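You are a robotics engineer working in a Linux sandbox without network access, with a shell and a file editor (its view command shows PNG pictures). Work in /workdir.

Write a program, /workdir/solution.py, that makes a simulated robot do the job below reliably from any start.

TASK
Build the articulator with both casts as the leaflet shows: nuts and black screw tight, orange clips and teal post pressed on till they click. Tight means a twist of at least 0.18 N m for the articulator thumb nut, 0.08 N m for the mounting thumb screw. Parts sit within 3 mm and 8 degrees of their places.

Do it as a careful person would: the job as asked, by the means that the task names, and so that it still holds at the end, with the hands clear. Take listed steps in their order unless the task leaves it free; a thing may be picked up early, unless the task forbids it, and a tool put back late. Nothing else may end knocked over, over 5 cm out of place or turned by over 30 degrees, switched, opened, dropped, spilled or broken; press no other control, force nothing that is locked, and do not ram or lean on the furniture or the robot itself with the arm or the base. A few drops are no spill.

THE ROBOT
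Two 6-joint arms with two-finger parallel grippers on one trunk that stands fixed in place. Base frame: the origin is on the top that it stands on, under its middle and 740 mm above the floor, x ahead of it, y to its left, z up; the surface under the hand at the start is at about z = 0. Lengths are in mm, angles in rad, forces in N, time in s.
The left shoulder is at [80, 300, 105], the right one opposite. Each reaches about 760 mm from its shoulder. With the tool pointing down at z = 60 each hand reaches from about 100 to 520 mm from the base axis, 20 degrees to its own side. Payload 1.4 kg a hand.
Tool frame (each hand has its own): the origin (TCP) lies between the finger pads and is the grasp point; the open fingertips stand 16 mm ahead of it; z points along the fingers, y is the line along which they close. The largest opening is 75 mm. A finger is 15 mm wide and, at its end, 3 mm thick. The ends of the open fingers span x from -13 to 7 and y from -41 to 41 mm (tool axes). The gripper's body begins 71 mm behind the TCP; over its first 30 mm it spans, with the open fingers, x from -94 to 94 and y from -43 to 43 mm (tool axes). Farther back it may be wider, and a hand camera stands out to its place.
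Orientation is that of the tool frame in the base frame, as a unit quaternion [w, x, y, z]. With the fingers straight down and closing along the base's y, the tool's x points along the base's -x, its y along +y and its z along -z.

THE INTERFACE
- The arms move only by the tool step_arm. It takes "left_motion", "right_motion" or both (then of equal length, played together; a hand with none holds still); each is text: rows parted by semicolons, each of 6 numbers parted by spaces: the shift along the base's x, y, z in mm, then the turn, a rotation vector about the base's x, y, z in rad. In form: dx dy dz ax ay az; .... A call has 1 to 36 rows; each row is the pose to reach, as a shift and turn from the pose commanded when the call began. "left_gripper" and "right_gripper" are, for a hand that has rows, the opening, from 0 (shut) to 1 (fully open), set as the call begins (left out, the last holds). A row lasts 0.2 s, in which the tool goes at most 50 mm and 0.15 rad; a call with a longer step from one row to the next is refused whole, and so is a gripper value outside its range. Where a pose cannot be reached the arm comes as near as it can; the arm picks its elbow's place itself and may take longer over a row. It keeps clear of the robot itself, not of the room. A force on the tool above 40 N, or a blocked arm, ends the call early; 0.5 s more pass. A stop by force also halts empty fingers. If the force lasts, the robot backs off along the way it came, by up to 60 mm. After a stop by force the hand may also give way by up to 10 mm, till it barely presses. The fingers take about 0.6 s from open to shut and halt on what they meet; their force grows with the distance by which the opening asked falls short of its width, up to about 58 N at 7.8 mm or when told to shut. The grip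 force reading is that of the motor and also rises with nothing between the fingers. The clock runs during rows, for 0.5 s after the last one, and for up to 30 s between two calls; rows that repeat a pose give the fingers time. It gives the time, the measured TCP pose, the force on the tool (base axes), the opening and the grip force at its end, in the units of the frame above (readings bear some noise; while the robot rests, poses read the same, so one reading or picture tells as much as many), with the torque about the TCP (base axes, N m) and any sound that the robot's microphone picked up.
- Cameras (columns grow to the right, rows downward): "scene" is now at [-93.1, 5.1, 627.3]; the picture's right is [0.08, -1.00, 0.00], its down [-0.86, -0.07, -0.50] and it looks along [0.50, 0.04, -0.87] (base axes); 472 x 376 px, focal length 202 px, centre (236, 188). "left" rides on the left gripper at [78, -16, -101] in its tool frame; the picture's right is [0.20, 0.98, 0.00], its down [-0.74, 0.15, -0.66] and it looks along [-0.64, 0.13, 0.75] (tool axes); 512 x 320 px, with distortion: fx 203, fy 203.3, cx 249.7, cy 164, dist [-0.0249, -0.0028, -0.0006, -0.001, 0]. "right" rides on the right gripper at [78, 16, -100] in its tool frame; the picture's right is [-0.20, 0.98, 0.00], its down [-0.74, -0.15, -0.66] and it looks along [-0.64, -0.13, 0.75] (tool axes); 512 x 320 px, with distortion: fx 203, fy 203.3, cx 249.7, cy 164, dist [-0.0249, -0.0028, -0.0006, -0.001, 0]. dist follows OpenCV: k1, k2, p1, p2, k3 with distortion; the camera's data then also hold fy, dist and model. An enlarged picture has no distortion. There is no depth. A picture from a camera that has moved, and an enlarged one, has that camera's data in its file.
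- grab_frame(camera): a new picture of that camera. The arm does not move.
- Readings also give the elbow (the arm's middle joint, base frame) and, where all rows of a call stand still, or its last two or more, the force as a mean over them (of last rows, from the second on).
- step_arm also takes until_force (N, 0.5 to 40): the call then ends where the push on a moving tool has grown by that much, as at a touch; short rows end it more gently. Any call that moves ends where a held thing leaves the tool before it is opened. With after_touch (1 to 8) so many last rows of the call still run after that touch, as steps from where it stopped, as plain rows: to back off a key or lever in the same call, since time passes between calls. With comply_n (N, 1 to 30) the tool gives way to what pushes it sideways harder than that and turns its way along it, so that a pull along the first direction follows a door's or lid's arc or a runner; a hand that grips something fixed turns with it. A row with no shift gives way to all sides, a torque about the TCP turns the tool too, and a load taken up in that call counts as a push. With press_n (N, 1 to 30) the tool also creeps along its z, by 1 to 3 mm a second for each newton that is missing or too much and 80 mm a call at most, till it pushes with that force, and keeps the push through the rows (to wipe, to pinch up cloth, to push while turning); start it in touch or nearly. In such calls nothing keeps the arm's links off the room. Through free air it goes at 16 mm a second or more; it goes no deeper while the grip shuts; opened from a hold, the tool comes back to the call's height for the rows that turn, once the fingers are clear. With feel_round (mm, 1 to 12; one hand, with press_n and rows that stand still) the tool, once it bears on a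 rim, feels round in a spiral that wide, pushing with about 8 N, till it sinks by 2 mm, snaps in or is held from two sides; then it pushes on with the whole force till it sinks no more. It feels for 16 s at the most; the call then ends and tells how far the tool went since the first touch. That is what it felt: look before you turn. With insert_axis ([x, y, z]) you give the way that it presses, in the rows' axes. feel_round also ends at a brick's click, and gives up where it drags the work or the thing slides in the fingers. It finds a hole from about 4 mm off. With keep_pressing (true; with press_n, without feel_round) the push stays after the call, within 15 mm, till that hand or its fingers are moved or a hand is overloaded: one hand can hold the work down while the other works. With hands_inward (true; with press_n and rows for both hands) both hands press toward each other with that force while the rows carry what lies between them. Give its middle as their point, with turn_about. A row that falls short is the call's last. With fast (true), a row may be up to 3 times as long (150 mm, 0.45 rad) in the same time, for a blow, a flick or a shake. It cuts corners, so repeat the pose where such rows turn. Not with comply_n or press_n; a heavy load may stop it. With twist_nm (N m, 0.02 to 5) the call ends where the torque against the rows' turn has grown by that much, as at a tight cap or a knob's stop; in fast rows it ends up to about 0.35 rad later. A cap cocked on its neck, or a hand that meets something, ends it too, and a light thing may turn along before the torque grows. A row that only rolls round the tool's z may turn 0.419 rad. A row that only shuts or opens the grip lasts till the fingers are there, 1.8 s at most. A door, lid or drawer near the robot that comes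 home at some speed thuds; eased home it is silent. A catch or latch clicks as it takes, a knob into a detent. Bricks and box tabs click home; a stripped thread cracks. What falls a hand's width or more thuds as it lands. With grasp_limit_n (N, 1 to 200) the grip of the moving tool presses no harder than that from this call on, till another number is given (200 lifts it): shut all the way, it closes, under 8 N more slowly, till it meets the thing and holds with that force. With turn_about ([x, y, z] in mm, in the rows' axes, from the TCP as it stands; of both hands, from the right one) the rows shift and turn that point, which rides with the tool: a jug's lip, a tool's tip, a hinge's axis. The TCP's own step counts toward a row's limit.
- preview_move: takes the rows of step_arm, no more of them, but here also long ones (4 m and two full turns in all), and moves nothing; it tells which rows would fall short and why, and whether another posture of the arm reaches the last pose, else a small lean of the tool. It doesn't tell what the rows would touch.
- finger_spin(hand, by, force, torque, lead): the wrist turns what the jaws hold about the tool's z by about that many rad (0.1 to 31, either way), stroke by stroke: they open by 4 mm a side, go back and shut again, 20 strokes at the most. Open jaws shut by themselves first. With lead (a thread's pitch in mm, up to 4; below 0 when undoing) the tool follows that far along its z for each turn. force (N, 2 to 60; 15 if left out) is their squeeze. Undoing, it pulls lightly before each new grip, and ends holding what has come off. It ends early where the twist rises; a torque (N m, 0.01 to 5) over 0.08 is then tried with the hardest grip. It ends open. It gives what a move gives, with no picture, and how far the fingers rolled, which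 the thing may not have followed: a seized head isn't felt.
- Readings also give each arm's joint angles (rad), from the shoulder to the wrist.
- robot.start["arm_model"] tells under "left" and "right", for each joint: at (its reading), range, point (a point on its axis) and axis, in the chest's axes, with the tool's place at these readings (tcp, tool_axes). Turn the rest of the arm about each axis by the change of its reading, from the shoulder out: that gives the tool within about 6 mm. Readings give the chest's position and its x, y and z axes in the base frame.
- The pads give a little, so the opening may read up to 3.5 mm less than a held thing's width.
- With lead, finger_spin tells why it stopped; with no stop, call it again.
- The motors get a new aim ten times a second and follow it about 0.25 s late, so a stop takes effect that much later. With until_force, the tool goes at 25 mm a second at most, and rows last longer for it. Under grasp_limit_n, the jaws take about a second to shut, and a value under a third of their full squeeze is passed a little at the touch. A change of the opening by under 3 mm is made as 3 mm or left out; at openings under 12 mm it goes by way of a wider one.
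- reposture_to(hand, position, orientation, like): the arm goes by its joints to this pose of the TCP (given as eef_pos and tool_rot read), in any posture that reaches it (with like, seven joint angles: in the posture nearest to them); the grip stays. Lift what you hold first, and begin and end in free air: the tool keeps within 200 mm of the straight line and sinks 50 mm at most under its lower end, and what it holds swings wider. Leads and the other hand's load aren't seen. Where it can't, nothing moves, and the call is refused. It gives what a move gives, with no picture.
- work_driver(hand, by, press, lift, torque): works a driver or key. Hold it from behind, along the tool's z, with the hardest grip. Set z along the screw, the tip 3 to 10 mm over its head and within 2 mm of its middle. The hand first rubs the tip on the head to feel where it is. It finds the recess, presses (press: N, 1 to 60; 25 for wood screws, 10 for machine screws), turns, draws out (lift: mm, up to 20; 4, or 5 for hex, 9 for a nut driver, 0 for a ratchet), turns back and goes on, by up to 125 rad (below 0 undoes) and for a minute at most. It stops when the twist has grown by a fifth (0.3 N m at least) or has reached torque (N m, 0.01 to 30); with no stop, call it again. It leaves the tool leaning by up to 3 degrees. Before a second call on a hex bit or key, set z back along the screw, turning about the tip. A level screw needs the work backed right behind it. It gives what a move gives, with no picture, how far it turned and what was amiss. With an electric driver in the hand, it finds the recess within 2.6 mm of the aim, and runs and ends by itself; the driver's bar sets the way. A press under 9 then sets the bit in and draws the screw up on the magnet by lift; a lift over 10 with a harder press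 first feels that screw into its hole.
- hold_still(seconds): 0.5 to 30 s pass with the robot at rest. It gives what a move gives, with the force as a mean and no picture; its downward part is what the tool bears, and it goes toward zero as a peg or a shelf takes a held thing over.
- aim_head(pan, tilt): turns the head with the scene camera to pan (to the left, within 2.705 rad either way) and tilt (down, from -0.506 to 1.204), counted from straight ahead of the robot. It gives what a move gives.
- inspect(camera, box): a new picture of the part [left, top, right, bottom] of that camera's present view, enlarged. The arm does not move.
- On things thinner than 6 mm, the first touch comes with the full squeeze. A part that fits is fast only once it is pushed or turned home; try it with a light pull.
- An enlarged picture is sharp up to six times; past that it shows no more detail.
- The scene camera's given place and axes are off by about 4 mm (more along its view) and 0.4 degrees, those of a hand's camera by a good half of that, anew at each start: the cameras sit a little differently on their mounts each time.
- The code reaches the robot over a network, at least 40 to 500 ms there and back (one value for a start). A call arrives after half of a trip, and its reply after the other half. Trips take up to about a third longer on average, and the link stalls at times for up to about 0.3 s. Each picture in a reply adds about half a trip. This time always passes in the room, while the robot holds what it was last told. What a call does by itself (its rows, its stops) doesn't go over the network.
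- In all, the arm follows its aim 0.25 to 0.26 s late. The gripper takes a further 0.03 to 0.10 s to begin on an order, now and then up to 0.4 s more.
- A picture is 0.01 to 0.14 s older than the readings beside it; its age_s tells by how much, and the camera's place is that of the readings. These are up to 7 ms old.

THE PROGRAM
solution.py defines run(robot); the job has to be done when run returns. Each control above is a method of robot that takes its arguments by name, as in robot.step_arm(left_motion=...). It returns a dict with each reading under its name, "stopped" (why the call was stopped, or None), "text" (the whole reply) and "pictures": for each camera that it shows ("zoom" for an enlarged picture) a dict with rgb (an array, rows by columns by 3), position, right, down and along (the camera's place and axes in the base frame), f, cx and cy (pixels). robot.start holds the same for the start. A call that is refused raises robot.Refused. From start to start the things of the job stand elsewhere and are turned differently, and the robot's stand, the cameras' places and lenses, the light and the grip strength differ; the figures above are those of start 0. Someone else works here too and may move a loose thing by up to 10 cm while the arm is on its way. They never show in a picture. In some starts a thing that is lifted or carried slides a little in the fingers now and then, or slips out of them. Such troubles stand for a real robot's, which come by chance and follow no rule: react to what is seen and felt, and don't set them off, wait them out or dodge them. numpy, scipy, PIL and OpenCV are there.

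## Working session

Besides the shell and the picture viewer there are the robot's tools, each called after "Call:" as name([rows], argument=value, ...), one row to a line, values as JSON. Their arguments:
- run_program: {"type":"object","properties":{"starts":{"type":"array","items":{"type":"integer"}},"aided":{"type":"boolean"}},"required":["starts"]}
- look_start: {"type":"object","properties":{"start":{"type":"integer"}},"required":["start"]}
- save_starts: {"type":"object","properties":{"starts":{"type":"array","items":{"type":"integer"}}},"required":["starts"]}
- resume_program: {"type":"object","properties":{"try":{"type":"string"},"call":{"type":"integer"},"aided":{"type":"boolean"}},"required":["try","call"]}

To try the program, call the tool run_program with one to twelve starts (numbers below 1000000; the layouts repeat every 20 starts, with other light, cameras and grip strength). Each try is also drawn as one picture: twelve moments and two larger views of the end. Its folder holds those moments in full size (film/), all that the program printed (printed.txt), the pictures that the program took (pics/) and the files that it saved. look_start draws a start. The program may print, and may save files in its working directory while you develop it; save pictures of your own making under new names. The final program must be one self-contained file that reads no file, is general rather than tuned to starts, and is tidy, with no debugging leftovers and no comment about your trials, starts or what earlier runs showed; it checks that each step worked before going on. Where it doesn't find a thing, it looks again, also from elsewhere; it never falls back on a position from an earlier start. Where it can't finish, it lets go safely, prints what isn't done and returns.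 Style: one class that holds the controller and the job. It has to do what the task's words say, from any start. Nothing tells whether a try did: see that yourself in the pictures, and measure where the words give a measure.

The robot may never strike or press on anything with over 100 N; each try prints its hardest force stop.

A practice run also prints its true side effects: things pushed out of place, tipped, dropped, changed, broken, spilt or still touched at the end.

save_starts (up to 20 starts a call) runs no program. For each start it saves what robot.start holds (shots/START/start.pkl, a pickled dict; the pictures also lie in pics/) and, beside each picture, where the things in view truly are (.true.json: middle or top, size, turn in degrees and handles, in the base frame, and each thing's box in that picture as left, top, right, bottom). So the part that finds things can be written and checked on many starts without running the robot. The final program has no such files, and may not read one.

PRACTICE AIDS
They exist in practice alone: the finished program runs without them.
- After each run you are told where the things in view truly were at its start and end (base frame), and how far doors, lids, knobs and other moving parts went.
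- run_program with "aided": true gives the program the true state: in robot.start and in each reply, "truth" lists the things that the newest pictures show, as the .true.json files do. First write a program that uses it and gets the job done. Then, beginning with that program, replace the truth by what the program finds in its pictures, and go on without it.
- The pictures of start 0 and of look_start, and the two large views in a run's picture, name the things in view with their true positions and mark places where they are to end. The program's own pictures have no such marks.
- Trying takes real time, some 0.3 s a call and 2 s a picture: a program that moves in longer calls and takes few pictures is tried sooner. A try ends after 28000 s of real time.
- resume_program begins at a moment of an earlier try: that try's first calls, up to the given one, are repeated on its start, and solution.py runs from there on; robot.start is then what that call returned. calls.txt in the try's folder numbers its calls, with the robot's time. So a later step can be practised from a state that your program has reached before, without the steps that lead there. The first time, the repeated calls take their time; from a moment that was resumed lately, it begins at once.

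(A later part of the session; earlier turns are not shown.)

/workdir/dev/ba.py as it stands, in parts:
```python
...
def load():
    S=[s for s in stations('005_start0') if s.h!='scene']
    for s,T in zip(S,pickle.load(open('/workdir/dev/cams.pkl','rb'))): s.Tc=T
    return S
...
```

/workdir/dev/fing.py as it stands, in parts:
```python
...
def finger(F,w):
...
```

View /workdir/pics/m.png

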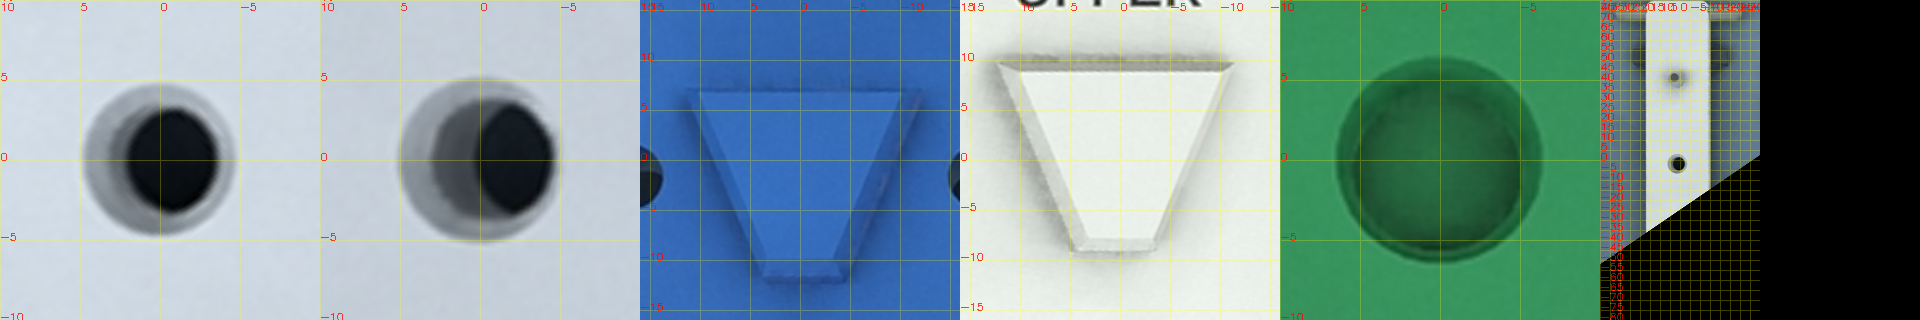

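```bash
cd /workdir; cat dev/models.py dev/off.py dev/base.py dev/mk.py dev/fing.py dev/fing3.py dev/armfit.py dev/armfit2.py dev/exp3.py; python3 -c "
import pickle,numpy as np
f=pickle.load(open('dev/fit.pkl','rb')); 
print(type(f)); 
for x in (f if isinstance(f,(list,tuple)) else [f]):
    if isinstance(x,dict): print({k:(np.round(v,2).tolist() if np.size(v)<20 else '...') for k,v in x.items()})
"; ls shots/0 shots/0/pics runs/005_start0 | head -40
```

```text
from vis import *
G=dict(
 mat=dict(lx=238,ly=960,h=8,r=3,b=.8),
 base=dict(x0=96,y0=77,x1=53,y1=77,x2=-81,y2=24,r=8,h=12,b=1,rx=75,ry=60,rr=4,rh=102.5,rb=1.,py=18,pr=3,ph=7,pt=1.8,pb=2.5,fx=-62,fr=4,fh=8,ft=2.5,fb=3,b0=.5),
 sleeve=dict(r=9.5,h=62,b=.6,hole=4.6),
 bridge=dict(l=150,w=24,h=12,r=5,b=.8,hole=4.6,s=60,px=20,pw=8,py0=4.5,py1=11,ph=36,pb=1,tx=4,t0=7,t1=9),
 nut=dict(r=13.6,h=15,b=.6,hole=4.2,z0=4.5,br=10,b0=.6),
 table=dict(r=16,h=13,b=.8,b0=.5),
 blue=dict(b0=.8,r=28,h=10,b=.8,hole=3.5,s=18,k0=9,k1=-10,w0=12,w1=5,kh=15,kb=1),
 green=dict(b0=.8,r=28,h=12,b=.8,hole=6,t0=-13,t1=-25,tw=6),
 lower=dict(x0=25,y0=22,x1=17,y1=29.5,x2=7,y2=29.5,x3=-17,y3=21,x4=-29,h=14,b=.6,b0=.5),
 upper=dict(x0=25,y0=22,x1=17,y1=29.5,x2=7,y2=29.5,x3=-17,y3=21,x4=-29,z0=14,h=28,b=.6,b0=.5),
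 wax=dict(x0=17,y0=28,x1=-3,y1=27,x2=-17.5,y2=20,x3=-25,y3=8,h=10,b=.3,r=2,b0=.3,g=.6),
 arm=dict(x0=80,x1=-75,w=30,h=8,r=4,b=.8,ax=75,az=4,ar=3.8,al=31,gx=38,gr=3.5,gh=16,gt=2,gb=3,hole=5,fx=-62,fhole=5),
 clip=dict(l=28,w=15,h=13,r=2.5,b=.8),
 post=dict(r=7.5,h=28,b=1.,b0=.5),
 pin=dict(r=7.5,z0=80,h=96,b=1,sr=3.5),
 screw=dict(r=13.2,z0=15,h=26,b=.6,sr=3.5),
 holder=dict(l=75,w=28,h=22),
 prop=dict(l=10,w=44,h=7),
)
def rod(r,z0,z1,b0,b1,c=(0,0),n=40,t=None,**kw):
    return lathe(([(r-b0,z0)] if b0 else [])+[(r,z0+b0),(r,z1-b1),(r-b1 if t is None else t,z1)],c,n,**kw)
def build(k,g=None):
    g=NS(**(g or G[k]))
    if k=='mat': return [prism(rounded(rect(g.lx,g.ly),g.r),-g.h,0,0,g.b)]
    if k=='base':
        S=[prism(rounded(mirrored([(g.x0,g.y0),(g.x1,g.y1),(g.x2,g.y2)]),g.r),0,g.h,g.b0,g.b)]
        for s in(1,-1): S+=[rod(g.rr,g.h,g.rh,0,g.rb,(g.rx,s*g.ry),20),rod(g.pr,g.h,g.h+g.ph,0,g.pb,(0,s*g.py),20,g.pt)]
        return S+[rod(g.fr,g.h,g.h+g.fh,0,g.fb,(g.fx,0),20,g.ft)]
    if k=='nut': return [rod(g.r,g.z0,g.h,g.b0,g.b),mark(circle(g.hole),g.h),rod(g.br,0,g.z0,.3,.01)]
    if k in('sleeve',): return [rod(g.r,0,g.h,g.b,g.b),mark(circle(g.hole),g.h)]
    if k in('table','post'): return [rod(g.r,0,g.h,g.b0,g.b)]
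    if k=='bridge':
        S=[prism(rounded(rect(g.l,g.w),g.r),0,g.h,g.b,g.b)]+[mark(circle(g.hole,c=(s*g.s,0)),g.h) for s in(1,-1)]
        return S+[loft([(rect(g.pw,g.py1-g.py0,(s*g.px,t*(g.py0+g.py1)/2)),z) for z in(g.h,g.ph-g.pb)]+[(rect(g.tx,g.t1-g.t0,(s*g.px,t*(g.t0+g.t1)/2)),g.ph)]) for s in(1,-1) for t in(1,-1)]
    if k=='blue': return [rod(g.r,0,g.h,g.b0,g.b,n=60)]+[mark(circle(g.hole,c=(0,s*g.s)),g.h) for s in(1,-1)]+[prism(mirrored([(g.k0,g.w0),(g.k1,g.w1)]),g.h,g.kh,0,g.kb,seen=False)]
    if k=='green': return [rod(g.r,0,g.h,g.b0,g.b,n=60),mark(mirrored([(g.t0,g.tw),(g.t1,0)]),g.h)]
    if k in('lower','upper'):
        P=mirrored([(g.x0,g.y0),(g.x1,g.y1),(g.x2,g.y2),(g.x3,g.y3),(g.x4,0)])
        teeth=mirrored([(14,25),(0,23),(-14,16),(-22,5)])
        if k=='lower': return [prism(P,0,g.h,g.b0,g.b),prism(teeth,g.h,28,seen=False)]
        return [prism(P,g.z0,g.h,g.b0,g.b),prism(teeth,0,g.z0,seen=False),prism(mirrored([(9,12),(-10,5)]),g.h,33,0,1,seen=False)]
    if k=='wax': return [prism(rounded(mirrored([(g.x0,g.y0),(g.x1,g.y1),(g.x2,g.y2),(g.x3,g.y3)]),g.r,3),0,g.h,g.b0,g.b)]
    if k=='arm':
        T=pose(rv([np.pi/2,0,0]),[g.ax,0,g.az])
        return [prism(rounded(rect(g.x0-g.x1,g.w,((g.x0+g.x1)/2,0)),g.r),0,g.h,g.b,g.b),rod(g.ar,-g.al,g.al,.5,.5,n=20,T=T),rod(g.gr,g.h,g.gh,0,g.gb,(g.gx,0),20,g.gt),mark(circle(g.hole),g.h),mark(circle(g.fhole,c=(g.fx,0)),g.h)]
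    if k=='clip': return [prism(rounded(rect(g.l,g.w),g.r),0,g.h,g.b,g.b)]
    if k in('pin','screw'): return [rod(g.r,g.z0,g.h,g.b,g.b),rod(g.sr,0,g.z0,1,.01,n=20)]
    if k in('holder','prop'): return [prism(rect(g.l,g.w),0,g.h)]
LAY=dict(mat=(265,30,8,0),base=(236,85.5,8,0),sleeve1=(286,215,8,0),sleeve2=(286,265,8,0),bridge=(233,315,8,0),nut1=(344,-240,8,0),nut2=(344,-305,8,0),
 table=(266,-395,8,0),blue=(186,-220,8,0),green=(274,-225,8,0),lower=(186,-310,8,0),upper=(272,-315,8,0),wax=(187,-398,8,0),arm=(233.5,385,15,0),
 clip1=(231,210,8,0),clip2=(231,262,8,0),post=(176,230,8,0),pin=(191,460,8,0),screw=(236,460,19,0),holder=(213.5,460,8,0))
def kind(n): return n.rstrip('12')
def layT(v): return pose(rv([0,0,np.radians(v[3])]),v[:3])
import os,pickle
if os.path.exists('/workdir/dev/fit.pkl'):
    _g,_l=pickle.load(open('/workdir/dev/fit.pkl','rb'))
    for k in _g:
        if k in G: G[k].update({a:b for a,b in _g[k].items() if a in G[k]})
    LAY.update(_l)
def scene(): return [(build(kind(n)),layT(v)) for n,v in LAY.items()]
from models import *
np.set_printoptions(precision=2,suppress=True,linewidth=200)
def fingers_rough(T,w=75):
    S=[]
    for s in(1,-1):
        S.append(loft([(rect(50,40,(-15,s*(w/2+18))),-75),(rect(14,7,(-5,s*(w/2+2))),18)],seen=False))
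    S.append(prism(rect(110,170,(-20,0)),-130,-62,seen=False))
    return (S,T)
def jac(p,o):
    X=o.X; Jm=np.stack([((project(p,X+.01*np.eye(3)[i])-o.uv)*o.n).sum(1)/.01 for i in range(3)],1)
    return Jm
def coarse(p,Tc,things,span=7):
    o=outline(p,Tc,things,6); g=cv2.GaussianBlur(prep(p),(0,0),1.5)
    gx,gy=cv2.Sobel(g,cv2.CV_32F,1,0)/8,cv2.Sobel(g,cv2.CV_32F,0,1)/8
    M=np.dstack([(gx*gx).sum(2),(gx*gy).sum(2),(gy*gy).sum(2)]); W=np.c_[o.n[:,0]**2,2*o.n[:,0]*o.n[:,1],o.n[:,1]**2]
    best=np.zeros(3)
    for sp,st in((span,.8),(1,.25)):
        a=np.arange(-sp,sp+.01,st); H=best+np.radians(np.stack(np.meshgrid(a,a,a[::2]),-1).reshape(-1,3))
        uv=project(p,np.einsum('hji,nj->hni',Rot.from_rotvec(H).as_matrix(),o.X))
        e=np.sqrt(np.maximum((sample(M,uv)*W).sum(2),0)); sc=(e/(e+8)).mean(1); best=H[sc.argmax()]
    return Tc@twist(np.r_[0,0,0,best])
def fitcam(pics,Tc,things,extra,reaches=(6,4,3,2,2)):
    for reach in reaches:
        A=[];b=[]
        for p in pics:
            o=outline(p,Tc,things+extra(Tc)); d,s=edges(p,o.uv,o.n,reach); Jm=jac(p,o); k=s>10
            A.append(-np.c_[Jm,np.cross(o.X,Jm)][k]); b.append(d[k])
        A=np.vstack(A);b=np.concatenate(b); x=np.zeros(6)
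        for _ in range(8):
            w=1/(1+((b-A@x)/(reach/4))**2); x=np.linalg.solve(A.T@(A*w[:,None])+np.diag([.01]*3+[100]*3),A.T@(w*b))
        Tc=Tc@twist(x)
    return Tc,np.median(np.abs(b-A@x)),len(b)
def stations(run):
    L=pickle.load(open(f'/workdir/runs/{run}/log.pkl','rb')); out=[]; cur={}
    for n,kw,r,last in L:
        if n in('grab_frame','inspect'):
            h=kw['camera']; p=list(r['pictures'].values())[0]
            if h not in cur: cur[h]=NS(h=h,pics=[],last=last,run=run); out.append(cur[h])
            cur[h].pics.append(p)
        else: cur={}
    for s in out:
        s.Tr=camT(s.pics[0])
        if s.h!='scene': s.tool=pose(quat2R(s.last[s.h+'_tool_rot']),s.last[s.h+'_eef_pos']); s.q=np.array(s.last[s.h+'_joint angles'])[J]; s.w=s.last[s.h+'_gripper_width']
    return out
def extra(s): return (lambda Tc:[fingers_rough(Tc@inv(s.Tr)@s.tool,s.w)]) if s.h!='scene' else (lambda Tc:[])
import pickle
np.set_printoptions(precision=2,suppress=True,linewidth=200)
class Bot:
    def __init__(s,robot):
        s.r=robot; s.last=robot.start; s.arm={k:Arm(robot.start,k) for k in('left','right')} if 'arm_model' in robot.start else None
        s.log=[]; s.cmd={k:s.read(k) for k in('left','right')}
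    def read(s,h): return pose(quat2R(s.last[h+'_tool_rot']),s.last[h+'_eef_pos'])
    def q(s,h): return np.array(s.last[h+'_joint angles'])[J]
    def call(s,name,**kw):
        r=getattr(s.r,name)(**kw)
        if 'left_eef_pos' in r: s.last=r
        s.log.append((name,kw,dict(r),dict((k,v) for k,v in s.last.items() if k!='pictures')))
        return r
    def rel(s,h,d,w=(0,0,0),speed=25,hold=0,**kw):
        d=np.array(d,float);w=np.array(w,float)
        n=int(max(1,np.ceil(np.linalg.norm(d)/speed),np.ceil(np.linalg.norm(w)/0.12)))
        rows=[np.r_[d,w]*(i+1)/n for i in range(n)]+[np.r_[d,w]]*hold
        kw[h+'_motion']="; ".join(" ".join(f"{v:.4f}" for v in r) for r in rows)
        if 'grip' in kw: kw[h+'_gripper']=kw.pop('grip')
        return s.call('step_arm',**kw)
    def goto(s,h,T,it=1,**kw):
        for i in range(it):
            C=s.read(h)
            r=s.rel(h,T[:3,3]-C[:3,3],logR(T[:3,:3]@C[:3,:3].T),**kw)
            C=s.read(h)
            print(h,'err',C[:3,3]-T[:3,3],np.degrees(logR(C[:3,:3]@T[:3,:3].T)),r['stopped'],[k for k in r if 'reach' in k],s.last[h+'_wrist_force'])
    def save(s,name='log.pkl'): pickle.dump(s.log,open(name,'wb'))
def proj(p,P):
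    d=np.array(P)-p['position']; z=d@p['along']
    return p['cx']+p['f']*(d@p['right'])/z, p['cy']+p['f']*(d@p['down'])/z
import sys,re,os,pickle
src=''
for m in sys.argv[1:]:
    t=open(f'/workdir/dev/{m}.py').read()
    t=re.sub(r'^from (kin|vis|models|off|base|core) import \*\n','',t,flags=re.M)
    if m=='models':
        t=t.replace("if os.path.exists('/workdir/dev/fit.pkl'):","if %s:"%os.path.exists('/workdir/dev/fit.pkl'))
        if os.path.exists('/workdir/dev/fit.pkl'): t=t.replace("pickle.load(open('/workdir/dev/fit.pkl','rb'))",repr(pickle.load(open('/workdir/dev/fit.pkl','rb'))))
    src+=t+'\n'
open('/workdir/solution.py','w').write(src)
from view import *
from scipy.optimize import least_squares
F=dict(z0=16,f0=3.5,b0=-6,i0=0,t0=1.3,u0=1.3, z1=-8,f1=6,b1=-22,i1=0,t1=5,u1=5, z2=-50,f2=9,b2=-60,i2=1.5,t2=22,u2=22)
def finger(F,w):
    S=[]
    for s in(1,-1):
        R=[]
        for k in '210':
            f,b,i,t,u=(F[c+k] for c in 'fbitu'); P=np.array([(f,i),(f,t),(b,u),(b,i)])+[0,w/2]
            R.append((P if s>0 else (P*[1,-1])[::-1],F['z'+k]))
        S+=[loft(R[:2],joined=1),loft(R[1:],joined=0)]
    return S+[prism(rect(100,160,(-44,0)),-130,-64,seen=False)]
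def nominal_mount(h,S):
    return pose(Rot.from_matrix([ (inv(s.tool)@s.Tr)[:3,:3] for s in S if s.h==h]).mean().as_matrix(),np.mean([(inv(s.tool)@s.Tr)[:3,3] for s in S if s.h==h],0))
if __name__=='__main__':
    S=load(); th=scene()
    s=S[29]; print(s.tool[:3,3]); s.Tc,s.m,n=fitcam(s.pics[:1],coarse(s.pics[0],S[28].Tc@inv(S[28].Tr)@s.Tr,th+extra(s)(s.Tr),4),th,extra(s)); print(s.m)
    for reach in (2,1.5,1.2,1.2): ba(S[:29]+S[30:34],FIX,reach,FREE)
    save(S)
    for k in('wax','arm','blue','green'): print(k,G[k],LAY[k])
    M={h:nominal_mount(h,S) for h in('left','right')}
    for h in M: print(M[h][:3,3],logR(M[h][:3,:3]).round(5).tolist())
    pickle.dump(M,open('mount.pkl','wb'))
    for i,s in enumerate(S[34:]): print(34+i,s.h,len(s.pics),s.w,s.m)
    ims=[overlay(p,M['left'],[(finger(F,S[i].w),np.eye(4))],1) for i in(34,35,36,37) for p in S[i].pics]
    tile(ims,4,'../pics/m.png')
from fing2 import *
th=scene()
for s in S[34:]:
    s.Tc,s.m,n=fitcam([p for p in s.pics if p['f']<300],coarse(s.pics[0],s.Tr,th+extra(s)(s.Tr),8),th,extra(s))
print([round(s.m,2) for s in S[34:]])
# views: (picture, mount index, opening, fixed transform from camera-of-mount to this camera)
idx={(d.h,d.k):i for i,d in enumerate(D)}; H=[d.h for d in D]
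V=[(d.p,idx[d.h,d.k],d.w,np.eye(4),1) for d in D]
for i in (34,35,36): V+=[(p,0,S[i].w,np.eye(4),3) for p in S[i].pics]
for i in (38,40,42): V+=[(p,0,S[i].w,inv(S[i].Tc)@S[i+1].Tc,1) for p in S[i+1].pics if p['f']>300]
keys=[k for k in F if k not in('z0','z2','i0')]; x=np.r_[[F[k] for k in keys],np.zeros(6*len(D))]; nk=len(keys)
def getF(x): f=dict(F); f.update(zip(keys,x[:nk])); return f
for reach in (5,4,3,3,2,2,1.5,1.5,1.2):
    Hs=np.diag(np.r_[np.full(nk,.3),np.tile([.02/2**2]*3+[.02/.004**2]*3,len(D))]*1.); g=np.r_[np.zeros(nk),-np.diag(Hs)[nk:]*x[nk:]]; R=[]
    for p,mi,w,E,wt in V:
        f=getF(x); T=M[H[mi]]@twist(x[nk+6*mi:nk+6*mi+6]); Tc=T@E; So=finger(f,w); own=np.allclose(E,np.eye(4))
        o=outline(p,Tc,[(So,np.eye(4))]+([] if own else [(finger(f,75),Tc@inv(M['right']))]),3); rc=reach*(p['f']/203)**.7
        d,st=edges(p,o.uv,o.n,max(rc,2)); Jm=jac(p,o); Jw=Jm@Tc[:3,:3].T; A=np.zeros((len(d),nk+6))
        for j,k in enumerate(keys):
            f2=dict(f); f2[k]+=.02
            for so,(a,b) in enumerate(zip(finger(f2,w)[:4],So)):
                m=o.solid==so; Dv=(a.V-b.V)/.02; t=o.t[m,None]; A[m,j]=(((1-t)*Dv[o.a[m]]+t*Dv[o.b[m]])*Jw[m]).sum(1)
        Jo=Jm@E[:3,:3].T; A[:,nk:]=-np.c_[Jo,np.cross(xf(E,o.X),Jo)]
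        k=(st>(25 if own else 8))&(o.thing==0)&(xf(Tc,o.X)[:,2]>-38); ww=wt*k/(1+(d/(rc/3))**2); ix=np.r_[:nk,nk+6*mi:nk+6*mi+6]
        Hs[np.ix_(ix,ix)]+=A.T@(A*ww[:,None]); g[ix]+=A.T@(ww*d); R.append(np.median(np.abs(d[k])))
    x+=np.linalg.solve(Hs,g)
print(np.array(R)); f=getF(x); print({k:round(float(v),2) for k,v in f.items()}); pickle.dump((f,x[nk:].reshape(-1,6)),open('finger.pkl','wb'))
for h in M:
    m=np.array([np.r_[(M[h]@twist(x[nk+6*i:nk+6*i+6]))[:3,3],np.degrees(x[nk+6*i+3:nk+6*i+6])] for i in range(len(D)) if H[i]==h]); print(h,m[0],m.mean(0),m.std(0))
ims=[overlay(p,M[H[mi]]@twist(x[nk+6*mi:nk+6*mi+6])@E,[(finger(f,w),np.eye(4))],1,5) for p,mi,w,E,_ in [V[i] for i in(2,41,45,46,47,48)]]
tile(ims,3,'../pics/m.png')
from fing import *
S=load(); M=pickle.load(open('mount.pkl','rb')); f,mx=pickle.load(open('finger.pkl','rb'))
st=pickle.load(open('../shots/0/start.pkl','rb'))
def torque(A,q):
    T,_,P,ax=A.fk(q,True)
    C=[P[0],(P[1]+P[2])/2,(P[2]+P[3])/2,(P[3]+P[4])/2,P[5],xf(T,[-44,0,-85])]; m=[0,1.47,.98,.47,.40,.7]
    return np.array([sum(np.cross(C[k]-P[j],[0,0,-9.81e-3*m[k]])@ax[j] for k in range(j,6)) for j in range(6)])
for hi,h in enumerate(('left','right')):
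    A=Arm(st,h); Z=[s for s in S[:34] if s.h==h]
    for s in Z: s.qq=A.ik(s.Tr@inv(M[h]),s.q)[0]; s.tau=torque(A,s.qq)
    def res(x,mode):
        R=[]
        for s in Z:
            dq=x[:6]+(x[12:18]*s.tau if mode>0 else 0)
            T=(twist(x[18:24]) if mode>1 else np.eye(4))@A.fk(s.qq+dq); Tc=T@M[h]@twist(x[6:12])
            E=s.Tc@inv(Tc); R.append(np.r_[(E@T)[:3,3]-T[:3,3],np.degrees(logR(E[:3,:3]))*3])
        return np.r_[np.concatenate(R),x[6:9]/10,x[9:12]/.03,x[12:18]/.2,x[18:21]/20,x[21:24]/.1]
    for mode in(0,1,2):
        r=least_squares(res,np.zeros(24),args=(mode,),x_scale='jac'); x=r.x; R=r.fun[:6*len(Z)].reshape(-1,6)/[1,1,1,3,3,3]
        print(h,mode,'dq',np.degrees(x[:6]),'mount',(M[h]@twist(x[6:12]))[:3,3],np.degrees(x[9:12]),'c',np.degrees(x[12:18]),'base',x[18:21],np.degrees(x[21:]),'\n   rms',R.std(0))
        if mode==1:
            q0=None
            for s,e in zip(Z,R):
                Tt=s.Tc@inv(M[h]@twist(x[6:12])); dq=A.ik(Tt,s.qq)[0]-s.qq
                print('  ',np.degrees(dq),'tau',s.tau[1:],'dir',np.sign(s.qq-q0).astype(int) if q0 is not None else ''); q0=s.qq
from fing import *
S=load(); M=pickle.load(open('mount.pkl','rb')); f,mx=pickle.load(open('finger.pkl','rb'))
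st=pickle.load(open('../shots/0/start.pkl','rb'))
src=open('armfit.py').read(); exec(src[src.index('def torque'):src.index('for hi')])
for hi,h in enumerate(('left','right')):
    A=Arm(st,h); Z=[s for s in S[:34] if s.h==h]; q0=A.at
    for s in Z:
        s.qq=A.ik(s.Tr@inv(M[h]),s.q)[0]; s.tau=torque(A,s.qq); s.dir=np.sign(s.qq-q0); q0=s.qq
        _,_,P,_=A.fk(s.qq,True); s.l=[(P[2]-P[1])/264,(P[3]-P[2])/252]
    def res(x,mode):
        R=[]
        for s in Z:
            dq=x[:6]+(x[12:18]*s.tau if 'c' in mode else 0)+(x[24:30]*np.tanh(s.tau/.05) if 'b' in mode else 0)+(x[30:36]*s.dir if 'd' in mode else 0)+(x[36:42]*(s.qq-A.at) if 'g' in mode else 0)
            T=A.fk(s.qq+dq)
            if 'l' in mode: T[:3,3]+=x[42]*s.l[0]+x[43]*s.l[1]
            T=twist(x[18:24])@T; Tc=T@M[h]@twist(x[6:12])
            E=s.Tc@inv(Tc); R.append(np.r_[(E@T)[:3,3]-T[:3,3],np.degrees(logR(E[:3,:3]))*3])
        return np.r_[np.concatenate(R),x[:6]/.3,(x[6:9]-mx[hi][:3])/5,x[9:12]/.02,x[12:18]/.2,x[18:21]/50,x[21:24]/.3,x[24:42]/.1,x[42:]/10]
    for mode in('','c','b','cb','cd','cg','cl','cbdgl'):
        r=least_squares(res,np.zeros(44),args=(mode,),x_scale='jac'); x=r.x; R=r.fun[:6*len(Z)].reshape(-1,6)/[1,1,1,3,3,3]
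        print(h,mode,'rms',R.std(0),'dq',np.degrees(x[:6]),'mnt',(M[h]@twist(x[6:12]))[:3,3],np.degrees(x[9:12]),'base',x[18:21],np.degrees(x[21:24]))
        print('      ',*[f'{c} {np.degrees(x[i:i+6])}' for c,i in(('c',12),('b',24),('d',30),('g',36)) if c in mode],x[42:] if 'l' in mode else '')
def run(robot):
    b=Bot(robot); h='left'
    b.goto(h,pose(toolR(-30,10),[300,220,160]),1,hold=2)
    b.goto(h,pose(toolR(-45,15),[240,90,150]),1,hold=2)
    def st(tag,r):
        print(tag,r['time'],np.array(r[h+'_eef_pos']),np.array(r[h+'_joint angles'])[J].tolist(),r[h+'_wrist_force'],r[h+'_ft_torque'],r['stopped'])
    st('h',b.call('hold_still',seconds=2))
    for ax in range(3):
        for d in [1]*6+[-1]*10+[1]*4:
            st(f'a{ax} {d}',b.rel(h,np.eye(3)[ax]*d))
        st('h',b.call('hold_still',seconds=3))
    b.goto(h,pose(toolR(-45,15),[200,-60,150]),1,hold=2)
    b.goto(h,pose(toolR(-45,15),[230,-70,40]),1,hold=2,grip=0)
    b.call('grab_frame',camera=h)
    for i in range(16):
        r=b.rel(h,[0,0,-2],hold=2); st('down',r)
        if i%3==0: b.call('grab_frame',camera=h)
        if r[h+'_wrist_force'][2]>22: break
    b.call('grab_frame',camera=h)
    for i in range(4): st('up',b.rel(h,[0,0,2],hold=2))
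    st('up',b.rel(h,[0,0,25],hold=2))
    for f in (3,6):
        r=b.rel(h,[0,0,-40],speed=3,until_force=f); st('uf',r); print(r['text'][-600:])
        st('h',b.call('hold_still',seconds=1))
        st('zero',b.rel(h,[0,0,0],hold=2))
        st('up',b.rel(h,[0,0,20],hold=2))
    r=b.rel(h,[0,0,-40],speed=3,until_force=3); st('uf',r)
    r=b.rel(h,[0,0,0],hold=8,press_n=10,insert_axis=[0,0,-1]); st('press',r); print(r['text'][-600:])
    st('h',b.call('hold_still',seconds=1))
    st('up',b.rel(h,[0,0,20],hold=2))
    b.save()
<class 'tuple'>
runs/005_start0:
calls.txt
film
film.png
log.pkl
pics
printed.txt
solution.py

shots/0:
pics
start.pkl

shots/0/pics:
000_left.json
000_left.png
000_left.true.json
000_right.json
000_right.png
000_right.true.json
000_scene.json
000_scene.png
000_scene.true.jsonTraceback (most recent call last):
  File "<string>", line 6, in <module>
    if isinstance(x,dict): print({k:(np.round(v,2).tolist() if np.size(v)<20 else '...') for k,v in x.items()})
                                     ~~~~~~~~^^^^^
    return _wrapfunc(a, 'round', decimals=decimals, out=out)
    return _wrapit(obj, method, *args, **kwds)
    result = getattr(arr, method)(*args, **kwds)
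TypeError: unsupported operand type(s) for *: 'dict' and 'float'
```

View /workdir/start0/pics/000_scene.png

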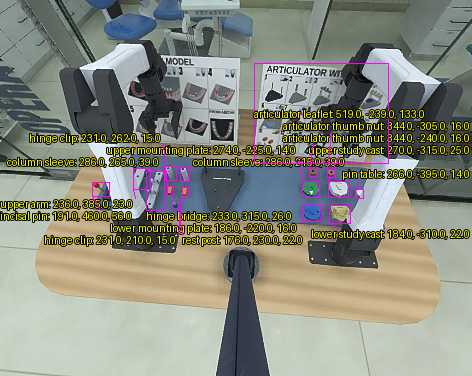

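```bash
cd /workdir; python3 -c "
import pickle,numpy as np
g,l=pickle.load(open('dev/fit.pkl','rb'))
for k in g: print(k,{a:round(float(b),2) for a,b in g[k].items()})
for k in l: print(k,np.round(l[k],2))
f,m=pickle.load(open('dev/finger.pkl','rb')); print({a:round(float(b),2) for a,b in f.items()})
M=pickle.load(open('dev/mount.pkl','rb')); print(M)
st=pickle.load(open('shots/0/start.pkl','rb')); print(st.keys()); print(st['arm_model']['left'])
"; ls pics; ls runs/00*/pics | head -150 | tr '\n' ' '; cat dev/mont.py
```

```text
mat {'lx': 239.86, 'ly': 959.63, 'h': 5.08, 'r': 3.06, 'b': 2.1}
base {'x0': 95.76, 'y0': 77.8, 'x1': 51.73, 'y1': 77.79, 'x2': -81.79, 'y2': 23.9, 'r': 7.67, 'h': 13.88, 'b': 0.81, 'rx': 73.99, 'ry': 60.05, 'rr': 3.98, 'rh': 105.05, 'rb': 1.2, 'py': 18.02, 'pr': 3.07, 'ph': 7.09, 'pt': 1.49, 'pb': 4.75, 'fx': -62.02, 'fr': 4.11, 'fh': 7.04, 'ft': 2.5, 'fb': 6.54, 'b0': 2.52}
sleeve {'r': 9.56, 'h': 62.0, 'b': 0.67, 'hole': 4.43}
bridge {'l': 149.93, 'w': 23.97, 'h': 11.95, 'r': 5.69, 'b': 0.56, 'hole': 4.47, 's': 60.03, 'px': 20.01, 'pw': 8.1, 'py0': 4.45, 'py1': 10.57, 'ph': 35.97, 'pb': 3.03, 'tx': 5.72, 't0': 7.21, 't1': 9.36}
nut {'r': 13.81, 'h': 15.03, 'b': 1.11, 'hole': 4.29, 'z0': 5.09, 'br': 9.3, 'b0': 0.1}
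table {'r': 16.02, 'h': 14.07, 'b': 0.78, 'b0': 0.95}
blue {'b0': 0.1, 'r': 27.95, 'h': 9.95, 'b': 0.98, 'hole': 3.32, 's': 17.99, 'k0': 9.0, 'k1': -10.0, 'w0': 12.0, 'w1': 5.0, 'kh': 15.0, 'kb': 1.0}
green {'b0': 0.16, 'r': 27.97, 'h': 12.47, 'b': 1.56, 'hole': 6.0, 't0': -12.96, 't1': -25.4, 'tw': 6.23}
lower {'x0': 25.0, 'y0': 19.99, 'x1': 19.99, 'y1': 26.99, 'x2': 8.0, 'y2': 29.47, 'x3': -18.95, 'y3': 21.99, 'x4': -28.98, 'h': 16.14, 'b': 0.82, 'b0': 0.94}
upper {'x0': 25.0, 'y0': 19.83, 'x1': 20.04, 'y1': 27.02, 'x2': 8.0, 'y2': 29.45, 'x3': -18.97, 'y3': 21.98, 'x4': -28.94, 'z0': 12.3, 'h': 28.19, 'b': 0.71, 'b0': 0.38}
wax {'x0': 16.76, 'y0': 28.51, 'x1': -3.0, 'y1': 27.24, 'x2': -17.58, 'y2': 19.91, 'x3': -25.3, 'y3': 8.09, 'h': 8.94, 'b': 0.1, 'r': 4.28, 'b0': 0.69, 'g': 0.6}
arm {'x0': 79.65, 'x1': -75.28, 'w': 30.52, 'h': 7.95, 'r': 3.94, 'b': 0.44, 'ax': 75.52, 'az': 4.0, 'ar': 3.35, 'al': 30.15, 'gx': 40.71, 'gr': 3.51, 'gh': 15.74, 'gt': 2.21, 'gb': 2.17, 'hole': 4.06, 'fx': -61.3, 'fhole': 5.03}
clip {'l': 27.89, 'w': 15.06, 'h': 13.12, 'r': 2.9, 'b': 0.75}
post {'r': 7.43, 'h': 27.96, 'b': 2.08, 'b0': 0.34}
pin {'r': 7.45, 'z0': 77.89, 'h': 96.0, 'b': 1.71, 'sr': 3.49}
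screw {'r': 13.23, 'z0': 14.43, 'h': 26.0, 'b': 0.88, 'sr': 3.5}
holder {'l': 75.59, 'w': 31.36, 'h': 21.4}
prop {'l': 10.0, 'w': 44.0, 'h': 7.0}
mat [266.12  29.87   8.     0.  ]
base [236.04  84.98   8.     0.  ]
sleeve1 [286 215   8   0]
sleeve2 [286 265   8   0]
bridge [233 315   8   0]
nut1 [ 344 -240    8    0]
nut2 [ 344 -305    8    0]
table [ 266 -395    8    0]
blue [ 186 -220    8    0]
green [ 274 -225    8    0]
lower [ 185.96 -310.      8.      0.  ]
upper [ 271.95 -315.      8.      0.  ]
wax [ 186 -398    8    0]
arm [233.27 385.    14.96   0.  ]
clip1 [231 210   8   0]
clip2 [231 262   8   0]
post [176 230   8   0]
pin [191 460   8   0]
screw [236.  460.   18.5   0. ]
holder [213.99 460.     8.     0.  ]
{'z0': 16.0, 'f0': 6.47, 'b0': -5.41, 'i0': 0.0, 't0': 2.85, 'u0': 3.26, 'z1': -10.76, 'f1': 6.76, 'b1': -28.27, 'i1': 0.66, 't1': 7.58, 'u1': 2.53, 'z2': -50.0, 'f2': 7.29, 'b2': -63.56, 'i2': 3.61, 't2': 23.76, 'u2': 19.56}
{'left': array([[ 2.02899717e-01, -7.38797209e-01, -6.42658843e-01,
         7.78816334e+01],
       [ 9.79198911e-01,  1.53819661e-01,  1.32321598e-01,
        -1.47014983e+01],
       [ 1.09473772e-03, -6.56138854e-01,  7.54639388e-01,
        -9.98453660e+01],
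       [ 0.00000000e+00,  0.00000000e+00,  0.00000000e+00,
         1.00000000e+00]]), 'right': array([[-2.03175467e-01, -7.39365264e-01, -6.41918014e-01,
         7.69898747e+01],
       [ 9.79142024e-01, -1.52890864e-01, -1.33810615e-01,
         1.69562646e+01],
       [ 7.91520683e-04, -6.55715937e-01,  7.55007273e-01,
        -1.00872318e+02],
       [ 0.00000000e+00,  0.00000000e+00,  0.00000000e+00,
         1.00000000e+00]])}
dict_keys(['stopped', 'text', 'time', 'left_eef_pos', 'left_tool_rot', 'left_wrist_force', 'left_ft_torque', 'left_gripper_width', 'left_grip_force', 'left_joint angles', 'left_elbow', 'right_eef_pos', 'right_tool_rot', 'right_wrist_force', 'right_ft_torque', 'right_gripper_width', 'right_grip_force', 'right_joint angles', 'right_elbow', 'chest position', 'chest axes', 'head pan, tilt', 'pictures', 'arm_model'])
{'at': [0.00663, 0.44593, 0.0, 1.35403, 1.35752, 1.56469, 0.00646], 'range': [[-2.58309, 3.01942], [-1.53589, 2.05949], [0.0, 0.0], [0.03491, 3.05433], [-1.53589, 1.53589], [0.03491, 3.10669], [-2.05949, 2.05949]], 'point': [[60.0, 300.0, -40.9], [80.0, 299.8, 0.0], [80.0, 299.8, 0.0], [193.9, 299.1, 238.2], [446.1, 297.4, 241.0], [484.4, 297.2, 166.4], [444.3, 297.2, 131.7]], 'axis': [[0.0, 0.0, -1.0], [0.0066, 1.0, 0.0], [0.0, 0.0, 0.0], [0.0066, 1.0, 0.0], [0.0066, 1.0, 0.0], [0.9999, -0.0066, -0.0159], [0.016, 0.0059, 0.9999]], 'slides': [False, False, False, False, False, False, False], 'tcp': [398.3, 296.5, 1.4], 'tool_axes': [[-0.9999, 0.0002, 0.016], [0.0001, 1.0, -0.0059], [-0.016, -0.0059, -0.9999]]}
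all_scene.png
m.png
m2.png
runs/002_start1/pics: 000_left.json 000_left.png 000_right.json 000_right.png 000_scene.json 000_scene.png  runs/003_start0/pics: 000_left.json 000_left.png 000_right.json 000_right.png 000_scene.json 000_scene.png 003_scene.json 003_scene.png 004_zoom.json 004_zoom.png 005_zoom.json 005_zoom.png 006_zoom.json 006_zoom.png 007_zoom.json 007_zoom.png 008_zoom.json 008_zoom.png 009_zoom.json 009_zoom.png 010_zoom.json 010_zoom.png 012_scene.json 012_scene.png 013_zoom.json 013_zoom.png 014_zoom.json 014_zoom.png 015_zoom.json 015_zoom.png 016_zoom.json 016_zoom.png  runs/004_start0/pics: 000_left.json 000_left.png 000_right.json 000_right.png 000_scene.json 000_scene.png 008_right.json 008_right.png 009_zoom.json 009_zoom.png 010_zoom.json 010_zoom.png 013_right.json 013_right.png 014_zoom.json 014_zoom.png 015_zoom.json 015_zoom.png 019_right.json 019_right.png 020_zoom.json 020_zoom.png 021_zoom.json 021_zoom.png 025_left.json 025_left.png 026_zoom.json 026_zoom.png 029_left.json 029_left.png 030_zoom.json 030_zoom.png 034_left.json 034_left.png 035_zoom.json 035_zoom.png 038_left.json 038_left.png 039_zoom.json 039_zoom.png 041_scene.json 041_scene.png  runs/005_start0/pics: 000_left.json 000_left.png 000_right.json 000_right.png 000_scene.json 000_scene.png 005_left.json 005_left.png 006_zoom.json 006_zoom.png 007_zoom.json 007_zoom.png 008_zoom.json 008_zoom.png 009_zoom.json 009_zoom.png 011_left.json 011_left.png 012_zoom.json 012_zoom.png 013_zoom.json 013_zoom.png 014_zoom.json 014_zoom.png 015_zoom.json 015_zoom.png 018_left.json 018_left.png 019_zoom.json 019_zoom.png 020_zoom.json 020_zoom.png 021_zoom.json 021_zoom.png 022_zoom.json 022_zoom.png 024_left.json 024_left.png 025_zoom.json 025_zoom.png 026_zoom.json 026_zoom.png 027_zoom.json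 027_zoom.png 028_zoom.json 028_zoom.png 031_left.json 031_left.png 032_zoom.json 032_zoom.png 033_zoom.json 033_zoom.png 034_zoom.json 034_zoom.png 035_zoom.json 035_zoom.png 037_left.json 037_left.png 038_zoom.json 038_zoom.png 039_zoom.json 039_zoom.png 040_zoom.json import sys
from PIL import Image, ImageDraw
# usage: mont.py out cols scale files...
out=sys.argv[1]; cols=int(sys.argv[2]); sc=float(sys.argv[3]); fs=sys.argv[4:]
ims=[Image.open(f).convert('RGB') for f in fs]
ims=[i.resize((int(i.width*sc),int(i.height*sc)),Image.LANCZOS) for i in ims]
w=max(i.width for i in ims); h=max(i.height for i in ims)
W=Image.new('RGB',(w*cols,h*((len(ims)+cols-1)//cols)))
for k,(i,f) in enumerate(zip(ims,fs)):
    d=ImageDraw.Draw(i); d.rectangle([0,0,120,12],fill=(0,0,0)); d.text((1,1),f.split('/')[-1][:-4],fill=(255,255,0))
    W.paste(i,((k%cols)*w,(k//cols)*h))
W.save(out)
```

```bash
cd /workdir; python3 dev/mont.py pics/m.png 4 1 runs/003_start0/pics/00[3-9]_*.png runs/003_start0/pics/01[0-6]_*.png;  python3 dev/mont.py pics/m2.png 4 0.95 runs/005_start0/pics/*_left.png | head
```

```text
(no output)
```

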